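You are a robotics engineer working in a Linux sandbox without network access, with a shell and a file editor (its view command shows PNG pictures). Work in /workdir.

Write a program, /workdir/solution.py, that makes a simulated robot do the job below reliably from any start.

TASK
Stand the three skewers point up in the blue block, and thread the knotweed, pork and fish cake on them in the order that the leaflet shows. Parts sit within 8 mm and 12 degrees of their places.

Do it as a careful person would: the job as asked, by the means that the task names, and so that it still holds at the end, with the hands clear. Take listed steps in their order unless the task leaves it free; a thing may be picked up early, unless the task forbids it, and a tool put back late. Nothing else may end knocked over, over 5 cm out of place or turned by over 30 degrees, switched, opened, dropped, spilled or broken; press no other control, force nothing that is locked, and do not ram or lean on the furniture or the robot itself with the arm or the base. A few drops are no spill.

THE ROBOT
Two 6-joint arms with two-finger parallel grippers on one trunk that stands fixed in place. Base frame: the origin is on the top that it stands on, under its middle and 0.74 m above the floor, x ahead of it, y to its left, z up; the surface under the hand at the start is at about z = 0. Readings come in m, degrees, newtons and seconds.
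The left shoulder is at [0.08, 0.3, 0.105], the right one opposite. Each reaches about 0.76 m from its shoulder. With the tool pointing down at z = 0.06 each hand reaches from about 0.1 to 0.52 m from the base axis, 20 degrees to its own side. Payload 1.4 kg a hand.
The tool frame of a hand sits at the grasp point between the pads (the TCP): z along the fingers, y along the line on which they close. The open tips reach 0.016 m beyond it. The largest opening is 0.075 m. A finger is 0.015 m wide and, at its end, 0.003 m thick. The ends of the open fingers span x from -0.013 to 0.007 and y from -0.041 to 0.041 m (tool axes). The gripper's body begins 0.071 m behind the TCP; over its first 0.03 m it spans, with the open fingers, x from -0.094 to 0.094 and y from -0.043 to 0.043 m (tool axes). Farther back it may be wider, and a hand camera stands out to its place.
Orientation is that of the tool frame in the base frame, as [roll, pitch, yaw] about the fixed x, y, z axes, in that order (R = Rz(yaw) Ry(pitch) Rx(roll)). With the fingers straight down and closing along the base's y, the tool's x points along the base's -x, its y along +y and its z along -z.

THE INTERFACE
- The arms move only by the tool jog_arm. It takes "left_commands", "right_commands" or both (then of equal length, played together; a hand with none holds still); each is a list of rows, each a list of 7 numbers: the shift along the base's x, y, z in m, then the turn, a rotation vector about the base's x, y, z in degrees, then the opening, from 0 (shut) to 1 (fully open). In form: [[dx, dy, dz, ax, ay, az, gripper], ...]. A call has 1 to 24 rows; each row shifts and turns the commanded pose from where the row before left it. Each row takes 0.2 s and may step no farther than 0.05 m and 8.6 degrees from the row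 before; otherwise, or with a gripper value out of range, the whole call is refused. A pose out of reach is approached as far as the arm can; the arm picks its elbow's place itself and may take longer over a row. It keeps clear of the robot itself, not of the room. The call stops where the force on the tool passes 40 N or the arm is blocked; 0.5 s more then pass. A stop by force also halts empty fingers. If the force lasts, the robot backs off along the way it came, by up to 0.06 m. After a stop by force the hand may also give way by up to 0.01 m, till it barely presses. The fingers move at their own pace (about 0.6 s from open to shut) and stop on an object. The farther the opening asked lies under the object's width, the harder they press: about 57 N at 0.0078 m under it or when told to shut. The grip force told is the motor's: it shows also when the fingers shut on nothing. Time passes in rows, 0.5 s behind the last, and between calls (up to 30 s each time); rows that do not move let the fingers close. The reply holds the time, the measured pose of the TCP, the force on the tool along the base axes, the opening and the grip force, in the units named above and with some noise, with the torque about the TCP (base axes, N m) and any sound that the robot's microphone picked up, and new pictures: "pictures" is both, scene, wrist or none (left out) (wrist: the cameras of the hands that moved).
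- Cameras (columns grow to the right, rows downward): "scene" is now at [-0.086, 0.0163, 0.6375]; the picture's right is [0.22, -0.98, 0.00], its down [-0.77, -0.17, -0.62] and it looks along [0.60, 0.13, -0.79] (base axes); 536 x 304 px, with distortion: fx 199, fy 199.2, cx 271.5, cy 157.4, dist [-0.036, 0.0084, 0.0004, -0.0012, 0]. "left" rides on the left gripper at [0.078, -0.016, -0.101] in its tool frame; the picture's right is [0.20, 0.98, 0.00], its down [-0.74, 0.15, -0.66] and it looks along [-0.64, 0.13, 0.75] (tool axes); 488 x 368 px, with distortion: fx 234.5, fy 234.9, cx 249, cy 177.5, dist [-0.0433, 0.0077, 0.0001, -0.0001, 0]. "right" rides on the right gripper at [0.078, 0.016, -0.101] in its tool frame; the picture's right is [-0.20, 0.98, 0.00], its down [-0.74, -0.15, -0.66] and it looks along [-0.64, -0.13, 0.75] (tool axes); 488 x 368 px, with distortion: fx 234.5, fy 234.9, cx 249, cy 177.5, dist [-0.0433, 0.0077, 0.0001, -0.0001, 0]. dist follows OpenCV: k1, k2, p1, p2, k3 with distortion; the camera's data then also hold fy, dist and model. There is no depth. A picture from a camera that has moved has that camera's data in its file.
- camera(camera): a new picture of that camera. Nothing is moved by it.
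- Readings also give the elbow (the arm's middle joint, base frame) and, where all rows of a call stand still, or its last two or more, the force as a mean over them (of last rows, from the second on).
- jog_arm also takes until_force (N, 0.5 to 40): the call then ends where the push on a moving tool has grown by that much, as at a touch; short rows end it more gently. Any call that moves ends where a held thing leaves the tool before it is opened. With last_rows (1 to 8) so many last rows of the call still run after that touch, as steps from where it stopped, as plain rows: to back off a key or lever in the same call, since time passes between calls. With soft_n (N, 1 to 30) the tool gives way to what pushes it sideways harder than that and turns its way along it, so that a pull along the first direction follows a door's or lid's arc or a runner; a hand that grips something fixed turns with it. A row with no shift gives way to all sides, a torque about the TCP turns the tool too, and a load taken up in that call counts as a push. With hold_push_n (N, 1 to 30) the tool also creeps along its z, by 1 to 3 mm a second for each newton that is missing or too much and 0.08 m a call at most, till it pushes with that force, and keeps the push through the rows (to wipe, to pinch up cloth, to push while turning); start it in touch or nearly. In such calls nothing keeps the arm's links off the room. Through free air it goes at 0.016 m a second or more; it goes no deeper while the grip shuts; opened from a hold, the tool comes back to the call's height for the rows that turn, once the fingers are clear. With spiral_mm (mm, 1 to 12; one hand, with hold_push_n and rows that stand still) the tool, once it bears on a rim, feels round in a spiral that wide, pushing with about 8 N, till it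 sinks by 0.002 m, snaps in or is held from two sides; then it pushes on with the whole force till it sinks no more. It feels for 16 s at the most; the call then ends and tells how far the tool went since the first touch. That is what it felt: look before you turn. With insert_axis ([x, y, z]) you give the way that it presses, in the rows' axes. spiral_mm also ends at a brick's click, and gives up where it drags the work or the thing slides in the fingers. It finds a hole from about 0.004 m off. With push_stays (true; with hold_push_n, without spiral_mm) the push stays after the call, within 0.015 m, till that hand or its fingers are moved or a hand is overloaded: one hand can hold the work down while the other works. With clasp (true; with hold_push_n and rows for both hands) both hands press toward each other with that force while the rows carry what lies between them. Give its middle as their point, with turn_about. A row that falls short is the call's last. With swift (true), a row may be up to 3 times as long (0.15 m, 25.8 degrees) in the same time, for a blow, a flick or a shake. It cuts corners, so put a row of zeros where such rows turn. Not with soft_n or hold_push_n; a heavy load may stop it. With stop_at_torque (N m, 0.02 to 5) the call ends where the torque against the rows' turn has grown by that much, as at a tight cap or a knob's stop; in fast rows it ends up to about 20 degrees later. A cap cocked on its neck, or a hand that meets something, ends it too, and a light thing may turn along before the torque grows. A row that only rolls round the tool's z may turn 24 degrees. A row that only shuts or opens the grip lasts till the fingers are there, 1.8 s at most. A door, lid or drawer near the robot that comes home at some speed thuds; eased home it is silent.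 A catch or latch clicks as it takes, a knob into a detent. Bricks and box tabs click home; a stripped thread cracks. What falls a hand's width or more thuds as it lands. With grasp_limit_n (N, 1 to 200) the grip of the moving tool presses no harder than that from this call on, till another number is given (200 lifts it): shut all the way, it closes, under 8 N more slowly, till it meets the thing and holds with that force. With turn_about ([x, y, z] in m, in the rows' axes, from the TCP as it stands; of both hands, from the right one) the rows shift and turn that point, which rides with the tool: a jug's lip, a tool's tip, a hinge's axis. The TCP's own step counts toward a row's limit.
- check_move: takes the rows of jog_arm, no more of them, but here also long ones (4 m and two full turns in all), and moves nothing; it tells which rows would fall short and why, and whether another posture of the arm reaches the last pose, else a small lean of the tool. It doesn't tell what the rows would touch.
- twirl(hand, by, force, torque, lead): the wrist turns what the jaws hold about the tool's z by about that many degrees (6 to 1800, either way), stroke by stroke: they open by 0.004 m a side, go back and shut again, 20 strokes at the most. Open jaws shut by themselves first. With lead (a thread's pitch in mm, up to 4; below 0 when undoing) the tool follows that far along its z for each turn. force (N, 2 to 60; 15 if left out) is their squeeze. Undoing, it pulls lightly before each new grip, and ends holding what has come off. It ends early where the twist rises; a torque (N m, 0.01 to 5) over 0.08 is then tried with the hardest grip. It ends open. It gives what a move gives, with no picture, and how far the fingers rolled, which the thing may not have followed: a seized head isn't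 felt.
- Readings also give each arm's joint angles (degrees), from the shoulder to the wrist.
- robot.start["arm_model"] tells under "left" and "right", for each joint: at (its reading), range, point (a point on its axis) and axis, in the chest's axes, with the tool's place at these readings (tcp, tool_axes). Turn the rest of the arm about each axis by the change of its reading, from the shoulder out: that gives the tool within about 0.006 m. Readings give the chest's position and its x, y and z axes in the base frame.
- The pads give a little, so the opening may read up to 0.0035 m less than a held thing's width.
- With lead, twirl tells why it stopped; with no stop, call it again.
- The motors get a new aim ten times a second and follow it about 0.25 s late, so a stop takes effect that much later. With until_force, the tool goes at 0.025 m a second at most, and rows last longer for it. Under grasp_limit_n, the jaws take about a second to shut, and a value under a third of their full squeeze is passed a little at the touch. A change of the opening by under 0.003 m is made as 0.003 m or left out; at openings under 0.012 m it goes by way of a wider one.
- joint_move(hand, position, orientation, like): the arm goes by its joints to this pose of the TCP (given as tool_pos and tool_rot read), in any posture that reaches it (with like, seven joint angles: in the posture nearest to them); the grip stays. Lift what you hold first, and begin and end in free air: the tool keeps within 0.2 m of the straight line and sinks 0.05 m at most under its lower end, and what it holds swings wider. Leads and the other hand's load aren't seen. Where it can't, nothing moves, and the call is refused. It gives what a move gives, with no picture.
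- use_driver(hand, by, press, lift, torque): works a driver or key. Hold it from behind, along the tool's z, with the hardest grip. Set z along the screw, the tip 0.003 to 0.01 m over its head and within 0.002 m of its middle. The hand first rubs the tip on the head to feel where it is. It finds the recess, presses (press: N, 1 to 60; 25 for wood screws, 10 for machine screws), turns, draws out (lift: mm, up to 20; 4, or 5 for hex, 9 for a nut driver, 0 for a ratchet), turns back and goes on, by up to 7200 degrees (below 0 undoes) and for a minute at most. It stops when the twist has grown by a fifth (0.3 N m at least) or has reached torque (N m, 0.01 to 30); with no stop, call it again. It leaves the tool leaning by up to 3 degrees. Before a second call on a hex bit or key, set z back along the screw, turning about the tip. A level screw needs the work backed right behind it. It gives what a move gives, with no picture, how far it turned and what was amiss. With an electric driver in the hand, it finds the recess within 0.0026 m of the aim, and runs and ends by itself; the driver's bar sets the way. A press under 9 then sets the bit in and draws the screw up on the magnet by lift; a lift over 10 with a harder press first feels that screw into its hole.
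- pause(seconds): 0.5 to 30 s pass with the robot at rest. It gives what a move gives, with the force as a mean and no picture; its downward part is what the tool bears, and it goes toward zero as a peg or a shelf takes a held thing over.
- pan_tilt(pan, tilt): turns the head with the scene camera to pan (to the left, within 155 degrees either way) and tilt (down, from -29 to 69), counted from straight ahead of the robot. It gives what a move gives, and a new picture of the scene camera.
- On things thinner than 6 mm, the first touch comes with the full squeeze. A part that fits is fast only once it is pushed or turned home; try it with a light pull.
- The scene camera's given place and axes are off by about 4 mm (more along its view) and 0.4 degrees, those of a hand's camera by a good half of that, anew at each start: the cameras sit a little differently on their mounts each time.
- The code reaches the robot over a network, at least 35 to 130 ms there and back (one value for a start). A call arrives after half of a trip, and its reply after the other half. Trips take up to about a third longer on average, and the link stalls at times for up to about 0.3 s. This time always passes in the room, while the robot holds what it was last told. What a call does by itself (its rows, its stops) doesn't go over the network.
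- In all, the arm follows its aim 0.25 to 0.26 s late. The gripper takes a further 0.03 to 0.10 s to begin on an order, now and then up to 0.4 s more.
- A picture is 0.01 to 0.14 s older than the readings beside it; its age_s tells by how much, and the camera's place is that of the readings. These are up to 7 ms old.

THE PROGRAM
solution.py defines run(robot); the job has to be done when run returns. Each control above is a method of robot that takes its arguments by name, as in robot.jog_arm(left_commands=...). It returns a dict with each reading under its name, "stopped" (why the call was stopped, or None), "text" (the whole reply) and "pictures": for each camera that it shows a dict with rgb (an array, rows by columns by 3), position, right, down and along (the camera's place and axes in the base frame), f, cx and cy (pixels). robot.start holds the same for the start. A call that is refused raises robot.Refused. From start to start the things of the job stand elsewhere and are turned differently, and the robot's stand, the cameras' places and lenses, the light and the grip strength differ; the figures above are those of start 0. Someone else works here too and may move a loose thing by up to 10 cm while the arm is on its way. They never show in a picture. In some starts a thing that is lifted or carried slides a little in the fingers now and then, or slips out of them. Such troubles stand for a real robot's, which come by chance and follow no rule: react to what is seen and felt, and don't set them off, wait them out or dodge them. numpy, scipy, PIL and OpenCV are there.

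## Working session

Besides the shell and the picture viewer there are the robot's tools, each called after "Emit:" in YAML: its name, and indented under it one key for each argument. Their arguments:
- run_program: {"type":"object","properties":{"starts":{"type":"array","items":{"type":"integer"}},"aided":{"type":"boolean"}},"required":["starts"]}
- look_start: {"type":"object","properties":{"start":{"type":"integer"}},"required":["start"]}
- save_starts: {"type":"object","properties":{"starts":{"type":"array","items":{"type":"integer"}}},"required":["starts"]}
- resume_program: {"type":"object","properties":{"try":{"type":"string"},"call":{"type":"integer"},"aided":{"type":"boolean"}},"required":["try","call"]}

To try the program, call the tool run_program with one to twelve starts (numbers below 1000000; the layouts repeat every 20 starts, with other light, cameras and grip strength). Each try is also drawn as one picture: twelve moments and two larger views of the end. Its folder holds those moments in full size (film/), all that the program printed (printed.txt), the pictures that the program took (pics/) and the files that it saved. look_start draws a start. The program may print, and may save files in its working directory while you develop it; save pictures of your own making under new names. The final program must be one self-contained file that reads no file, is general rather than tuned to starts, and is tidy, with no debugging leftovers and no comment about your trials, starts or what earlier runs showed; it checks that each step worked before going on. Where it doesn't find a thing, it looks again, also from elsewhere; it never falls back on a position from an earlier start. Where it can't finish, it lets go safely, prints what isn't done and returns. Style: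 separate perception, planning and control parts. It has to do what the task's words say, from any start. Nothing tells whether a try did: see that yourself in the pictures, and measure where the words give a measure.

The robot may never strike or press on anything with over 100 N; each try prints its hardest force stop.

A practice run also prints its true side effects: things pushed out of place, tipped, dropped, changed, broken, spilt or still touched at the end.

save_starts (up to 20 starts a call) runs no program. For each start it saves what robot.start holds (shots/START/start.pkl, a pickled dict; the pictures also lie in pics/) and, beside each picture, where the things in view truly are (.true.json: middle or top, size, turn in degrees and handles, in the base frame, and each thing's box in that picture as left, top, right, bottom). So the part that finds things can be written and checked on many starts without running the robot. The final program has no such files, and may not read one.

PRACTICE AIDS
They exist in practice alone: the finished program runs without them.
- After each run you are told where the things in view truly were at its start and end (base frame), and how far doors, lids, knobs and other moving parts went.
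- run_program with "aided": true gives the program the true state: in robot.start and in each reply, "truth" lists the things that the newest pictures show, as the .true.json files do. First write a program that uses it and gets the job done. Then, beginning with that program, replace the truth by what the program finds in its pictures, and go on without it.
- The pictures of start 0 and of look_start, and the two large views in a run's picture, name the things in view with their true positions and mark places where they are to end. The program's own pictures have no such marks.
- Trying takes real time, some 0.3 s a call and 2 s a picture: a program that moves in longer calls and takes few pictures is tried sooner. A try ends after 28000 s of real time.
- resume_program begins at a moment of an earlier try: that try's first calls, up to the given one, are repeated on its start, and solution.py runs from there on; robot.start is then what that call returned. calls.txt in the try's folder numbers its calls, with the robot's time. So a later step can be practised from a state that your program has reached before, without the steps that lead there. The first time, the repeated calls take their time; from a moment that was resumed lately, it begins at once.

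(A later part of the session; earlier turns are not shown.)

```bash
cd /workdir; cat dev/src/00_head.py dev/src/05_body.py dev/src/40_hand.py
```

```text
"""Stand three skewers in the blue block and thread the food on them as the leaflet shows.

The file has four parts: the arms' geometry, perception, planning and control. Lengths are
in metres, angles in radians unless a name says otherwise, and poses are 4 x 4 matrices in
the base frame. A twist is a turn about a pose's own origin followed by a shift, base axes.
"""
import contextlib
import functools
import heapq
import itertools
from dataclasses import dataclass, field

import cv2
import numpy as np
from scipy.spatial.transform import Rotation

SIDES = ("left", "right")
OUTWARD = {"left": 1.0, "right": -1.0}
UP = np.array([0.0, 0.0, 1.0])
DEG = np.pi / 180

# The things of the job
BOX_SIZE = {"block": (0.2, 0.072, 0.04), "holder": (0.16, 0.05, 0.026)}
SLOT_PITCH = {"block": 0.062, "holder": 0.05}
SLOT_FLOOR = {"block": 0.009, "holder": 0.006}
SKEWER_LENGTH, SKEWER_RADIUS = 0.15, 0.002
PADDLE = (0.01, 0.004, 0.028)
RING_SIZE = {"knotweed": (0.009, 0.024), "pork": (0.0135, 0.022), "fish cake": (0.0115, 0.022)}
HOLE_RADIUS = 0.0042
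TRAY_SIZE = (0.2, 0.17, 0.018)
FLOOR = 0.001

# The leaflet, from the middle of its foot: three blue drawings, and the finished stacks
CARD_SIZE, CARD_LEAN = (0.42, 0.31), 30 * DEG
DRAWN_BLOCK = np.array([(0, 0), (0.081, -0.011), (0.091, -0.001), (0.091, 0.015), (0.011, 0.026),
                        (0, 0.016)])
BLUE_PATCHES = (DRAWN_BLOCK + (-0.1975, 0.189), DRAWN_BLOCK + (0.0045, 0.049),
                np.array([(0.105, 0.0535), (0.197, 0.0535), (0.197, 0.0865), (0.105, 0.0865)]))
DRAWN_STACKS = np.array([(0.0248, 0.0696, 0), (0.05, 0.0666, 0), (0.0748, 0.0634, 0)])
DRAWN_RING_STEP = np.array([0, 0.0097, 0])
DRAWN_HUES = {"knotweed": 39, "pork": -32, "fish cake": 12}
SKEWERS, LAYERS = 3, 4

# The hand, in tool axes: rows of (z, x of the far edge, thickness) outline a finger
FULL_OPENING = 0.075
FINGER = np.array([(0.016, -0.007, 0.003), (0.0, -0.022, 0.006), (-0.02, -0.04, 0.012),
                   (-0.038, -0.06, 0.019), (-0.05, -0.095, 0.024), (-0.075, -0.095, 0.025)])
FINGER_FRONT = 0.006
PAD = np.array([-0.003, 0, 0.008])


class Setback(Exception):
    """A step did not work out."""


# =========================================================================================
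# Geometry
# =========================================================================================

def unit(v):
    v = np.asarray(v, float)
    return v / np.maximum(np.linalg.norm(v, axis=-1, keepdims=True), 1e-12)


def length(v):
    return np.linalg.norm(v, axis=-1)


def ramp(x, low, high):
    return np.clip((x - low) / (high - low), 0, 1)


def wrap(angle, period=2 * np.pi):
    return (angle + period / 2) % period - period / 2


def turn(vector):
    """Rotation matrices of rotation vectors."""
    vector = np.asarray(vector, float)
    return Rotation.from_rotvec(vector.reshape(-1, 3)).as_matrix().reshape(*vector.shape, 3)


def frame(rotation=np.eye(3), origin=(0, 0, 0)):
    rotation, origin = np.asarray(rotation, float), np.asarray(origin, float)
    pose = np.zeros(np.broadcast_shapes(rotation.shape[:-2], origin.shape[:-1]) + (4, 4))
    pose[..., :3, :3], pose[..., :3, 3], pose[..., 3, 3] = rotation, origin, 1
    return pose


def inverse(pose):
    back = np.swapaxes(pose[..., :3, :3], -1, -2)
    return frame(back, -(back @ pose[..., :3, 3:])[..., 0])


def apply(pose, points):
    """Points (n, 3) or one point, carried by one pose or by many."""
    points = np.asarray(points, float)
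    if points.ndim == 1:
        return pose[..., :3, :3] @ points + pose[..., :3, 3]
    return points @ np.swapaxes(pose[..., :3, :3], -1, -2) + pose[..., None, :3, 3]


def nudged(pose, twist):
    twist = np.asarray(twist, float)
    return frame(turn(twist[..., :3]) @ pose[..., :3, :3], pose[..., :3, 3] + twist[..., 3:])


def shifted(pose, shift):
    return frame(pose[..., :3, :3], pose[..., :3, 3] + shift)


def twist_between(start, end):
    spin = Rotation.from_matrix(end[:3, :3] @ start[:3, :3].T).as_rotvec()
    return np.r_[spin, end[:3, 3] - start[:3, 3]]


def twists_along(poses):
    return np.array([twist_between(a, b) for a, b in zip(poses, poses[1:])])


def straight(start, end, step=0.005):
    """Poses along the straight way between two poses, with both ends."""
    twist = twist_between(start, end)
    count = int(max(length(twist[3:]), 0.15 * length(twist[:3])) / step) + 2
    return nudged(start, np.linspace(0, 1, count)[:, None] * twist)


def on_table(x, y, yaw):
    return frame(turn(np.multiply.outer(yaw, UP)), np.stack(np.broadcast_arrays(x, y, 0.0), -1))


def place_of(pose):
    """The x, y and yaw of a pose on the table."""
    return np.r_[pose[:2, 3], heading(pose[:3, 0])]


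def heading(vector):
    return np.arctan2(vector[..., 1], vector[..., 0])


def along(axis, origin):
    """A pose whose z is the given axis."""
    z = unit(axis)
    x = unit(np.cross(np.eye(3)[np.argmin(np.abs(z))], z))
    return frame(np.c_[x, np.cross(z, x), z], origin)


def tool_pose(origin, azimuth, tilt, roll=0.0):
    """Fingers tilted from straight down toward an azimuth, the camera under them."""
    return frame(turn(np.multiply.outer(azimuth, UP)) @ turn(np.multiply.outer(tilt, [0, -1, 0]))
                 @ np.diag([-1.0, 1, -1]) @ turn(np.multiply.outer(roll, UP)), origin)


def grid(*axes):
    """All combinations of the values, as one flat array for each axis."""
    return [a.ravel() for a in np.meshgrid(*axes, indexing="ij")]


class Chain:
    """The nominal kinematics of one arm, for one posture or many at a time."""

    JOINTS = [0, 1, 3, 4, 5, 6]
    MASSES = np.array([1.4, 1.0, 0.45, 0.4, 0.7])

    def __init__(self, model, chest):
        self.limits = np.radians(model["range"])[self.JOINTS]
        self.zero = np.radians(model["at"])[self.JOINTS]
        self.points = np.array(model["point"])[self.JOINTS] + chest
        self.axes = unit(np.array(model["axis"])[self.JOINTS])
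        rotation = Rotation.from_matrix(np.transpose(model["tool_axes"])).as_matrix()
        self.tool = frame(rotation, np.add(model["tcp"], chest))
        square = np.r_[self.zero[:4], np.pi / 2, self.zero[5]]
        self.tool, self.points, self.axes = self.forward(square)
        self.zero = square
        reach = (self.points[4] - self.points[5]) @ self.axes[5]
        self.wrist = self.points[5] + reach * self.axes[5]

    def forward(self, q):
        """The tool's pose, and a point on each joint's axis with that axis."""
        turns = turn((np.asarray(q) - self.zero)[..., None] * self.axes)
        link, points, axes = frame(origin=np.zeros(turns.shape[:-3] + (3,))), [], []
        for i, (point, axis) in enumerate(zip(self.points, self.axes)):
            points.append(apply(link, point))
            axes.append(link[..., :3, :3] @ axis)
            link = link @ frame(turns[..., i, :, :], point - turns[..., i, :, :] @ point)
        return link @ self.tool, np.stack(points, -2), np.stack(axes, -2)

    def backward(self, pose):
        """The elbow-up joint angles for a pose; NaN where it is out of reach."""
        motion = pose @ inverse(self.tool)
        wrist = apply(motion, self.wrist) - self.points[0]
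        swing = wrap(heading(wrist) - heading(self.wrist - self.points[0]))
        back = turn(np.multiply.outer(-swing, UP))
        pitch_axis, yaw_axis = self.axes[1], self.axes[4]
        basis = np.c_[pitch_axis, yaw_axis, np.cross(pitch_axis, yaw_axis)]
        m = basis.T @ back @ motion[..., :3, :3] @ basis
        pitch = np.arctan2(-m[..., 1, 2], m[..., 2, 2])
        yaw = np.arcsin(np.clip(m[..., 0, 2], -1, 1))
        roll = np.arctan2(-m[..., 0, 1], m[..., 0, 0]) * np.sign(basis[:, 2] @ self.axes[5])

        def planar(v):
            return v @ np.cross(pitch_axis, UP) - 1j * (v @ UP)

        upper, fore = planar(np.diff(self.points[1:4], axis=0))
        goal = (planar((back @ wrist[..., None])[..., 0] + self.points[0] - self.points[1])
                - planar(self.wrist - self.points[3]) * np.exp(1j * pitch))
        cosine = (abs(goal) ** 2 - abs(upper) ** 2 - abs(fore) ** 2) / (2 * abs(upper * fore))
        bend = np.arccos(np.clip(cosine, -1, 1)) - np.angle(fore / upper)
        lift = np.angle(goal / (upper + fore * np.exp(1j * bend)))
        q = self.zero + np.stack([swing * self.axes[0, 2], lift, bend,
                                  wrap(pitch - lift - bend), yaw, roll], -1)
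        usable = (abs(cosine) < 0.98) & (length(wrist[..., :2]) > 0.07)
        return np.where(usable[..., None], q, np.nan)

    def weight_torques(self, q):
        tool, points, axes = self.forward(q)
        centres = np.stack([points[..., 1:3, :].mean(-2), points[..., 2:4, :].mean(-2),
                            points[..., 3, :], points[..., 4, :],
                            apply(tool, [-0.044, 0, -0.09])], -2)
        borne = self.MASSES * (np.arange(1, 6) >= np.arange(6)[:, None])
        moments = borne @ centres - borne.sum(1)[:, None] * points
        return (axes * np.cross(moments, -9.81 * UP)).sum(-1)


class ArmModel:
    """Where an arm truly is for given readings.

    The errors are those of the base's pose, of each joint's zero, of its sag under the
    arm's weight and of its play, and that of the camera's mount.
    """

    BASE, ZERO, SAG, PLAY, MOUNT = (slice(6 * i, 6 * i + 6) for i in range(5))
    USUAL = np.r_[np.zeros(12), np.radians([0, 0.04, 0.04, 0.5, 1.2, 0]),
                  np.radians([-0.09, 0, 0, 0, 0, 0]), np.zeros(6)]
    SPREAD = np.r_[np.radians([1, 1, 0.3]), [0.015] * 3, np.radians([1, 1.2, 1.5, 3, 2, 2]),
                   np.radians([0.001, 0.05, 0.07, 0.4, 1.2, 0.01]),
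                   np.radians([0.04, 0.02, 0.02, 0.02, 0.03, 0.05]),
                   np.radians([0.25] * 3), [0.002] * 3]

    def __init__(self, chain):
        self.chain = chain
        self.errors = self.USUAL.copy()

    def base(self):
        foot = frame(origin=self.chain.points[0])
        return nudged(foot, self.errors[self.BASE]) @ inverse(foot)

    def bend(self, q, play):
        e = self.errors
        return e[self.ZERO] + e[self.SAG] * self.chain.weight_torques(q) + e[self.PLAY] * play

    def forward(self, q, play=0.0):
        """The true pose of the tool, and true points and directions of the joints' axes."""
        tool, points, axes = self.chain.forward(q + self.bend(q, play))
        base = self.base()
        return base @ tool, apply(base, points), axes @ base[:3, :3].T

    def backward(self, pose, play=0.0):
        """The joint readings at which the tool truly is at a pose."""
        q = self.chain.backward(inverse(self.base()) @ pose)
        return q - self.bend(np.nan_to_num(q - self.errors[self.ZERO]), play)

    def room(self, q):
        """How far a posture is from the nearest joint limit."""
        low, high = self.chain.limits.T
        return np.nan_to_num(np.minimum(q - low, high - q).min(-1), nan=-np.pi)

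    def lens(self, given):
        """The camera's true pose in the tool frame."""
        return nudged(given, self.errors[self.MOUNT])

    def camera(self, q, play, given):
        """The camera's true pose, and the twist that each error gives it."""
        tool, points, axes = self.forward(q, play)
        pose = tool @ self.lens(given)
        eye = pose[:3, 3]
        joints = np.r_[axes.T, np.cross(axes, eye - points).T]
        base = np.eye(6)
        base[3:, :3] = np.cross(np.eye(3), eye - points[0]).T
        return pose, np.hstack([base, joints, joints * self.chain.weight_torques(q),
                                joints * play, np.kron(np.eye(2), tool[:3, :3])])
def filled(low, high, radius):
    """Spheres (x, y, z, radius) that fill a box."""
    rows = [np.linspace(a + radius, b - radius, int(max(b - a - radius, 0) / (1.4 * radius)) + 1)
            if b - a > 2.4 * radius else [(a + b) / 2] for a, b in zip(low, high)]
    return np.stack(grid(*rows, [radius]), -1)


def rod(start, end, radius, count):
    """Spheres along one line or many."""
    shares = np.linspace(0, 1, count)[:, None]
    centres = np.multiply(1 - shares, np.expand_dims(start, -2)) + shares * np.expand_dims(end, -2)
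    return np.concatenate([centres, np.full(centres.shape[:-1] + (1,), radius)], -1)


def carried(pose, spheres):
    centres = apply(pose, spheres[:, :3])
    return np.concatenate([centres, np.broadcast_to(spheres[:, 3:], centres[..., :1].shape)], -1)


@functools.lru_cache(maxsize=64)
def hand_spheres(side, opening):
    """The fingers, the gripper's body and the camera, in tool axes."""
    finger, z = [], FINGER[0, 0]
    while z > FINGER[-1, 0] + 0.02:
        thickness = np.interp(-z, -FINGER[:, 0], FINGER[:, 2])
        radius = max(0.6 * thickness, 0.002)
        far = np.interp(radius - z, -FINGER[:, 0], FINGER[:, 1])
        finger.append(filled((far, opening / 2, z - 2 * radius),
                             (FINGER_FRONT, opening / 2 + 2 * radius, z), radius))
        z -= 1.4 * radius
    finger = np.vstack(finger)
    camera = (0.084, -0.016 * OUTWARD[side], -0.107)
    root = filled((-0.095, opening / 2 + 0.008, -0.072), (0.006, opening / 2 + 0.028, -0.05), 0.01)
    finger = np.vstack([finger, root])
    return np.vstack([finger, finger * [1, -1, 1, 1],
                      filled((-0.095, -0.047, -0.095), (0.004, 0.047, -0.063), 0.015),
                      rod((-0.044, 0, -0.1), (-0.044, 0, -0.18), 0.032, 5),
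                      rod((0, 0, -0.107), camera, 0.007, 8), rod(camera, camera, 0.02, 1)])


def link_spheres(points):
    """The upper arm, forearm and wrist, from the points on the joints' axes."""
    shoulder, elbow, pitch, yaw = (points[..., i, :] for i in range(1, 5))
    bracket = elbow + 0.055 * unit(np.cross(np.cross(pitch - elbow, UP), pitch - elbow))
    return np.concatenate([rod((shoulder + elbow) / 2, elbow, 0.045, 4),
                           rod(bracket, pitch, 0.045, 7), rod(pitch, yaw, 0.04, 3)], -2)
# =========================================================================================
# Control
# =========================================================================================

# The jaws close more slowly for a light grip. On the soft pork they also stop at a width.
FULL_FORCE = 200
GRIP_FORCES = {"skewer": FULL_FORCE, "knotweed": 7, "fish cake": 4, "pork": 1}
PORK_WIDTHS = (0.024, 0.024, 0.022, 0.02)
LEAST_GRIP = 0.3

# From this depth on, a skewer that is let go drops home by itself
CAUGHT = 0.006


class Link:
    """The robot's calls, and the latest of each reading."""

    def __init__(self, robot):
        self.robot, self.readings = robot, dict(robot.start)

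    def call(self, name, **arguments):
        try:
            reply = getattr(self.robot, name)(**arguments)
        except self.robot.Refused as refusal:
            raise Setback(f"the robot refused a call: {refusal}") from refusal
        self.readings.update(reply)
        return reply


class Hand:
    """Moves one arm. Poses given to it are true ones, as far as its model knows them."""

    def __init__(self, link, side):
        self.link, self.side = link, side
        chain = Chain(link.readings["arm_model"][side], link.readings["chest position"])
        self.model = ArmModel(chain)
        self.sight = Picture(side, link.readings["pictures"][side])
        self.sight.hide_behind(carried(self.reading, hand_spheres(side, FULL_OPENING)))
        self.lens = inverse(self.reading) @ self.sight.given
        self.jaws, self.play, self.resting = FULL_OPENING, np.zeros(6), False
        self.margin, self.shunned = WIDE_MARGIN, []

    def read(self, name):
        return self.link.readings[f"{self.side}_{name}"]

    @property
    def reading(self):
        rotation = Rotation.from_euler("xyz", self.read("tool_rot"), degrees=True)
        return frame(rotation.as_matrix(), self.read("tool_pos"))

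    @property
    def q(self):
        """The joint angles, from the tool's pose where that agrees: it is read more finely."""
        coarse = np.radians(self.read("joint angles"))[Chain.JOINTS]
        fine = self.model.chain.backward(self.reading)
        return fine if abs(fine - coarse).max() < 3 * DEG else coarse

    @property
    def pose(self):
        return self.model.forward(self.q, self.play)[0]

    @property
    def opening(self):
        return self.read("opening")

    def send(self, twists, passed=(), **options):
        """Plays rows of twists; gives why the arm stopped early, or None."""
        start, stopped, short = self.q, None, False
        rows = [[*map(float, twist[3:]), *map(float, np.degrees(twist[:3])),
                 float(np.clip(self.jaws / FULL_OPENING, 0, 1))] for twist in twists]
        while rows and not stopped and not short:
            reply = self.link.call("jog_arm", **{f"{self.side}_commands": rows[:24]}, **options)
            stopped, short, rows = reply["stopped"], "out of reach" in reply["text"], rows[24:]
        end = self.q
        self.play = np.clip(self.play + (end - start) / (0.1 * DEG), -1, 1)
        for posture in passed:
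            self.play = np.where(abs(end - posture) > 0.6 * DEG, np.sign(end - posture), self.play)
        return stopped

    def paced(self, postures, pace):
        """The way on through postures in steps of about pace metres, easing off toward the end."""
        postures = np.vstack([self.q, postures])
        dense = np.vstack([np.linspace(a, b, int(abs(b - a).max() / (2 * DEG)) + 2)
                           for a, b in zip(postures, postures[1:])])
        twists = twists_along(self.model.chain.forward(dense)[0])
        sizes = np.maximum(length(twists[:, 3:]), 0.22 * length(twists[:, :3]))
        effort = np.r_[0, np.cumsum(sizes)]
        steps = np.r_[np.ones(int(effort[-1] / pace)), 0.7, 0.3]
        marks = np.r_[0, np.cumsum(steps)] / steps.sum() * effort[-1]
        return np.stack([np.interp(marks, effort, angles) for angles in dense.T], -1)

    def follow(self, postures, pace, **options):
        """Moves on through postures. A light grip may stop that although the load is there."""
        self.resting = False
        for _ in range(6):
            passed = self.paced(postures, pace)
            twists = twists_along(self.model.chain.forward(passed)[0])
            stopped = self.send(twists, passed, **options)
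            if not (stopped and "left the tool" in stopped and self.presses(LEAST_GRIP)):
                break
            postures = passed[1 + span(passed[:-1], self.q).argmin():]
        return stopped

    def slide(self, goal, pace=0.01, **options):
        """Moves straight to a pose; gives why the arm stopped early, or None."""
        postures = self.model.backward(straight(self.pose, goal, 0.01)[1:], self.play)
        if not np.isfinite(postures).all():
            raise Setback("a pose is out of the arm's reach")
        return self.follow(postures, pace, **options)

    def settle(self, goal, point=(0, 0, 0), within=0.0007, tries=4):
        """Corrects the arm until a point, in tool axes, is where the goal pose has it."""
        for _ in range(tries):
            if length(apply(goal, point) - apply(self.pose, point)) < within:
                break
            self.slide(goal)

    @contextlib.contextmanager
    def returning_to(self, pose):
        """However the work in a tight place ends, the hand goes straight back out of it."""
        try:
            yield
        finally:
            self.slide(pose, 0.007)
            self.settle(pose, within=0.005, tries=2)

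    def set_jaws(self, opening, force=FULL_FORCE, rows=2):
        self.jaws = opening
        self.send(np.zeros((rows, 6)), grasp_limit_n=force)

    def presses(self, least):
        """Whether the jaws press with some force; a low reading is taken again."""
        for _ in range(2):
            if self.read("grasp_force") <= least:
                self.link.call("pause", seconds=0.5)
        return self.read("grasp_force") > least

    def grip(self, kind):
        if kind != "pork":
            self.set_jaws(0, GRIP_FORCES[kind])
            return
        opening = self.jaws
        for width in PORK_WIDTHS:
            self.set_jaws(width, GRIP_FORCES[kind], 6)
            if self.presses(2 * LEAST_GRIP):
                return
            self.set_jaws(opening)

    def has_hold(self, kind):
        if kind == "skewer":
            return 0.001 < self.opening < 2 * SKEWER_RADIUS + 0.003
        width = 2 * RING_SIZE[kind][0]
        return width / 2 < self.opening < width + 0.002 and self.presses(LEAST_GRIP)

    def feel_for_hole(self):
        self.send(np.zeros((4, 6)), hold_push_n=4, spiral_mm=3, insert_axis=[0, 0, -1])
```

```bash
cd /workdir; cat dev/src/20_world.py
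```

```text
HEAP_KINDS = ("knotweed", "pork")
GOOD_MATCH, POOR_MATCH = 0.48, 0.3


@dataclass(eq=False)
class Thing:
    """A skewer or a ring, with its pose on what carries it: the table, a box or a hand.

    In a hand, seat is its pose as the fingers took it, and source the tool's pose then.
    """
    kind: str
    on: str
    local: np.ndarray
    match: float = 1.0
    seat: np.ndarray = None
    source: np.ndarray = None

    def extent(self):
        """The two ends of its axis in its own frame, and a radius that holds it."""
        if self.kind == "skewer":
            return np.outer([0, SKEWER_LENGTH + 0.003], UP), 0.0035
        radius, height = RING_SIZE[self.kind]
        return np.outer([-height / 2, height / 2], UP), radius


@dataclass(eq=False)
class Stack:
    """A slot of the block: what the leaflet wants on it, and what is there.

    It is unsure while one more ring may have got on to it unseen.
    """
    wanted: list
    skewer: Thing = None
    rings: list = field(default_factory=list)
    unsure: bool = False

    def top(self):
        """How far up the skewer, from its foot, the next ring will rest."""
        return (BOX_SIZE["block"][2] - SLOT_FLOOR["block"]
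                + sum(RING_SIZE[ring.kind][1] for ring in self.rings))


def in_slot(box, index):
    """The two poses on a box that a skewer can have in a slot."""
    quarter = np.pi / 2 * (box == "holder")
    spots = on_table((index - 1) * SLOT_PITCH[box], 0, quarter + np.array([0, np.pi]))
    return shifted(spots, UP * SLOT_FLOOR[box])


def slot_of(skewer):
    return round(skewer.local[0, 3] / SLOT_PITCH[skewer.on]) + 1


def upright(skewer):
    """The pose on its box of a standing skewer, without its lean."""
    poses = in_slot(skewer.on, slot_of(skewer))
    return poses[(poses[:, :3, 0] @ skewer.local[:3, 0]).argmax()]


def seated(kind, local):
    """A thing's pose in the tool frame once the pads have squared it up between them."""
    axis, across = unit(local[:3, 2] * [1, 0, 1]), np.array([0.0, 1, 0])
    if kind != "skewer":
        return frame(np.c_[np.cross(across, axis), across, axis], local[:3, 3] * [1, 0, 1])
    pad = frame(origin=apply(local, UP * apply(inverse(local), PAD)))
    twist = np.r_[np.cross(local[:3, 2], axis), -pad[1, 3] * across]
    return nudged(pad, twist) @ inverse(pad) @ local


class World:
    """What is known of the table, kept up to date from pictures."""

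    def __init__(self, hands):
        self.hands = hands
        self.survey = Survey({side: hand.model for side, hand in hands.items()})
        self.card, self.trays, self.things, self.stacks = None, {}, [], []

    # The books

    def other(self, hand):
        return self.hands[SIDES[1 - SIDES.index(hand.side)]]

    def carrier(self, name):
        if name in SIDES:
            return self.hands[name].pose
        return self.survey.pose(name) if name in BOXES else np.eye(4)

    def pose(self, thing):
        return self.carrier(thing.on) @ thing.local

    def put(self, thing, on, pose):
        thing.on, thing.local = on, inverse(self.carrier(on)) @ pose

    def held(self, hand):
        return next((thing for thing in self.things if thing.on == hand.side), None)

    def loose(self, *kinds):
        return [t for t in self.things if t.kind in kinds and t.on in ("table", "holder")]

    def supply(self, kind):
        """The loose rings of a kind that are still needed, the surest first."""
        needed = sum(stack.wanted[len(stack.rings):].count(kind) for stack in self.stacks)
        return sorted(self.loose(kind), key=lambda ring: -ring.match)[:needed]

    def free_slots(self, box):
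        taken = [slot_of(t) for t in self.things if t.kind == "skewer" and t.on == box]
        return [slot for slot in range(SKEWERS) if slot not in taken]

    def lacks_skewer(self):
        return sum(thing.kind == "skewer" for thing in self.things) < SKEWERS

    def ground(self):
        """Points on which a loose ring could rest: the table and the tops of the boxes."""
        spots = table_spots(0.003, FLOOR)
        for kind, (x, y, z) in BOX_SIZE.items():
            local = apply(inverse(self.carrier(kind)), spots)
            outside = (abs(local[:, :2]) - [x / 2, y / 2]).max(1)
            spots[outside < 0, 2] = z
            spots = spots[(outside < -0.002) | (outside > 0.007)]
        for thing in self.things:
            if thing.on in BOXES:
                spots = spots[length(spots[:, :2] - self.pose(thing)[:2, 3]) > 0.013]
        return spots

    # What hides what

    def thing_spheres(self, without=()):
        """The leaflet, the boxes and the rings, as far as they hide what is behind them."""
        width, height = CARD_SIZE
        sheet = filled((-width / 2, -0.01, -0.03), (width / 2, height, 0), 0.016)
        found = [carried(self.card @ CARD_FACE, sheet)]
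        for kind, (x, y, z) in BOX_SIZE.items():
            box = filled((-x / 2, -y / 2, 0), (x / 2, y / 2, z), 0.012)
            found.append(carried(self.carrier(kind), box))
        for thing in self.things:
            if thing.kind != "skewer" and thing.on not in without:
                ends, radius = thing.extent()
                found.append(rod(*apply(self.pose(thing), ends / 4), radius, 2))
        return np.vstack(found)

    def placed_spheres(self):
        """All of each thing that is in a hand or on a box, so that it is not found once more."""
        found = [np.zeros((0, 4))]
        for thing in self.things:
            if thing.on != "table":
                ends, radius = thing.extent()
                count = int(length(ends[1] - ends[0]) / radius) + 2
                found.append(rod(*apply(self.pose(thing), 0.9 * ends), 1.1 * radius, count))
        return np.vstack(found)

    def robot_spheres(self, without=None):
        found = []
        for hand in self.hands.values():
            if hand is not without:
                tool, points, _ = hand.model.forward(hand.q, hand.play)
                found.append(carried(tool, hand_spheres(hand.side, round(hand.opening, 3))))
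                found.append(link_spheres(points))
        return np.vstack(found)

    def spheres(self, without=None):
        return np.vstack([self.robot_spheres(without), self.thing_spheres()])

    # The large things

    def picture(self, camera, data):
        hand = self.hands.get(camera)
        picture = Picture(camera, data, hand and (hand.q, hand.play, hand.reading))
        picture.pose = self.survey.predict(picture)[0]
        picture.hide_behind(self.robot_spheres())
        return picture

    def track(self, picture):
        """Takes a picture into the survey; gives the boxes that are not where they were."""
        astray = self.survey.add(picture, self.spheres)
        picture.hide_behind(self.spheres())
        return astray

    def find_box(self, picture, kind):
        """Looks all over the table for a box; tells whether it had moved."""
        place, match = find_on_table(picture, BOXES[kind], np.arange(0, np.pi, 10 * DEG))
        if match < 0.25:
            raise Setback(f"the {kind} is not in sight")
        known = place_of(self.carrier(kind))
        place[2] = known[2] + wrap(place[2] - known[2], np.pi)
        if length((place - known) * [1, 1, 0.1]) > 0.008:
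            self.survey.loosen(kind, 0.5 * Survey.UNKNOWN_PLACE, place)
            return True
        self.survey.loosen(kind, 0.2 * Survey.UNKNOWN_PLACE)
        return False

    def find_card(self, picture):
        place, match = find_on_table(picture, BLUE_PRINT, DEG * np.arange(-32, 33, 4))
        if match < 0.15:
            raise Setback("the leaflet is not in sight")
        if self.card is None or length(place[:2] - self.card[:2, 3]) > 0.015:
            self.card = on_table(*place)

    def read_card(self, picture):
        """Betters the leaflet's place from a near picture, and reads it."""
        picture.hide_behind(self.robot_spheres())
        place, match = refine_place([picture], BLUE_PRINT, place_of(self.card),
                                    [0.012, 0.012, 3 * DEG], (8, 6, 4, 3, 2, 1.5, 1.5))
        if match > 0.2:
            self.card = on_table(*place)
        return read_leaflet(picture, self.card)

    def holder_match(self, picture):
        """How well the holder fits a picture, standing about where it stood."""
        pose = self.carrier("holder")
        return max(match_of([picture], BOXES["holder"], pose),
                   fit([picture], BOXES["holder"], pose, pose, [0, 0, DEG, 0.0015, 0.0015, 0])[1])

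    # The small things

    def note_rings(self, picture):
        """Brings the loose rings up to date with a picture."""
        picture.hide_behind(np.vstack([self.spheres(), self.placed_spheres()]))
        unseen = self.loose(*RING_SIZE)
        for pose, match, kind in find_rings(picture, self.ground()):
            ring = next((r for r in unseen if length((r.local - pose)[:3, 3]) < 0.01), None)
            if match > GOOD_MATCH and ring is None:
                self.things.append(Thing(kind, "table", pose, match))
            elif match > GOOD_MATCH:
                unseen.remove(ring)
                alike = kind == ring.kind and is_standing(pose) == is_standing(ring.local)
                if alike or match > refine_ring(picture, ring.kind, ring.local)[1] + 0.08:
                    ring.kind, ring.local, ring.match = kind, pose, (match + ring.match) / 2
        for ring in unseen:
            in_view = SOLIDS[ring.kind].share_seen(picture, ring.local) > 0.9
            if in_view and picture.is_near(ring.local[:3, 3]):
                ring.match = min(ring.match, refine_ring(picture, ring.kind, ring.local)[1])
                if ring.match < POOR_MATCH:
                    self.things.remove(ring)

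    def lying_skewer(self, picture):
        """A skewer that lies about in a picture, or None."""
        picture.hide_behind(np.vstack([self.spheres(), self.placed_spheres()]))
        pose, match = find_lying_skewer(picture)
        return Thing("skewer", "table", pose) if match > 0.4 else None

    def note_lying(self, pictures, skewer):
        """Books a lying skewer, which may point either way, if the pictures show it."""
        middle = frame(origin=UP * SKEWER_LENGTH / 2)
        centre, solid = skewer.local @ middle, SOLIDS["skewer"]
        doubt = np.array([8 * DEG, 2 * DEG, 10 * DEG, 0.002, 0.008, 0.008])
        fits = []
        for spin in (0, np.pi):
            pose = centre @ frame(turn([0, spin, 0])) @ inverse(middle)
            pose = fit(pictures, solid, pose, centre, doubt, (6, 5, 4, 3, 3, 2, 2))[0]
            fits.append(fit(pictures, solid, pose, centre, 0.3 * doubt))
        skewer.local, match = max(fits, key=lambda entry: entry[1])
        if match > GOOD_MATCH:
            self.things.append(skewer)
        return match > GOOD_MATCH

    def note_standing(self, pictures, skewer):
        """Betters how a skewer leans in its slot; gives the match."""
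        lean = twist_between(upright(skewer), skewer.local)
        start = self.carrier(skewer.on) @ nudged(upright(skewer), 0.7 * lean)
        low = next((stack.top() for stack in self.stacks if stack.skewer is skewer), 0.03)
        pivot = frame(origin=apply(start, 0.015 * UP))
        pose, match = fit(pictures, Skewer(low + 0.002), start, pivot,
                          [1.3 * DEG, 1.3 * DEG, 0, 0.0004, 0.0004, 0.0007])
        if match > POOR_MATCH:
            self.put(skewer, skewer.on, pose)
        return match

    def note_planted(self, pictures, box, local):
        """Books a skewer in a slot if the pictures show it there."""
        skewer = Thing("skewer", box, local)
        if self.note_standing(pictures, skewer) < GOOD_MATCH:
            return False
        self.things.append(skewer)
        if box == "block":
            self.stacks[slot_of(skewer)].skewer = skewer
        return True

    def note_held(self, pictures, hand):
        """Betters how a thing sits in the fingers, where it may have slid; gives the match.

        The first picture is that of the hand's own camera.
        """
        thing, tool = self.held(hand), pictures[0].pose @ inverse(hand.model.lens(hand.lens))
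        if thing.kind == "skewer":
            solid, pivot = SOLIDS["skewer"], tool @ frame(origin=PAD)
        else:
            solid = Ring(thing.kind, hand.opening + 0.0007)
            pivot = tool @ frame(origin=thing.seat[:3, 3])
        doubt = np.array([0.7 * DEG, 2.2 * DEG, 0.7 * DEG, 0.0015, 0.0006, 0.0015])
        pose, match = fit(pictures, solid, tool @ thing.seat, pivot, doubt)
        if match < 0.7:
            wider = doubt * [2, 5, 2, 3, 1.5, 4]
            slid = fit(pictures, solid, pose, pivot, wider, (5, 4, 3, 3, 2, 2))[0]
            slid, better = fit(pictures, solid, slid, pivot, doubt)
            if better > max(match + 0.08, 0.4):
                pose, match, thing.seat = slid, better, seated(thing.kind, inverse(tool) @ slid)
        thing.match = match
        if match > POOR_MATCH:
            self.put(thing, hand.side, pose)
        return match

    def note_twist(self, pictures, skewer):
        """Betters how far a held skewer has rolled between the pads."""
        roll = on_table(0, 0, paddle_twist(pictures, self.pose(skewer)))
        skewer.seat, skewer.local = skewer.seat @ roll, skewer.local @ roll

    def note_threaded(self, pictures, stack, least):
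        """Books the next ring of a stack if the pictures show it there with some least match."""
        kind = stack.wanted[len(stack.rings)]
        pose = self.pose(stack.skewer) @ frame(origin=UP * (stack.top() + RING_SIZE[kind][1] / 2))
        pose, match = fit(pictures, SOLIDS[kind], pose, pose, [DEG, DEG, 0, 0.0015, 0.0015, 0.0007],
                          (2, 1.5, 1, 1))
        if match > least:
            stack.rings.append(Thing(kind, "block", inverse(self.carrier("block")) @ pose))
            self.things.append(stack.rings[-1])
            stack.unsure = False
        return match > least
```

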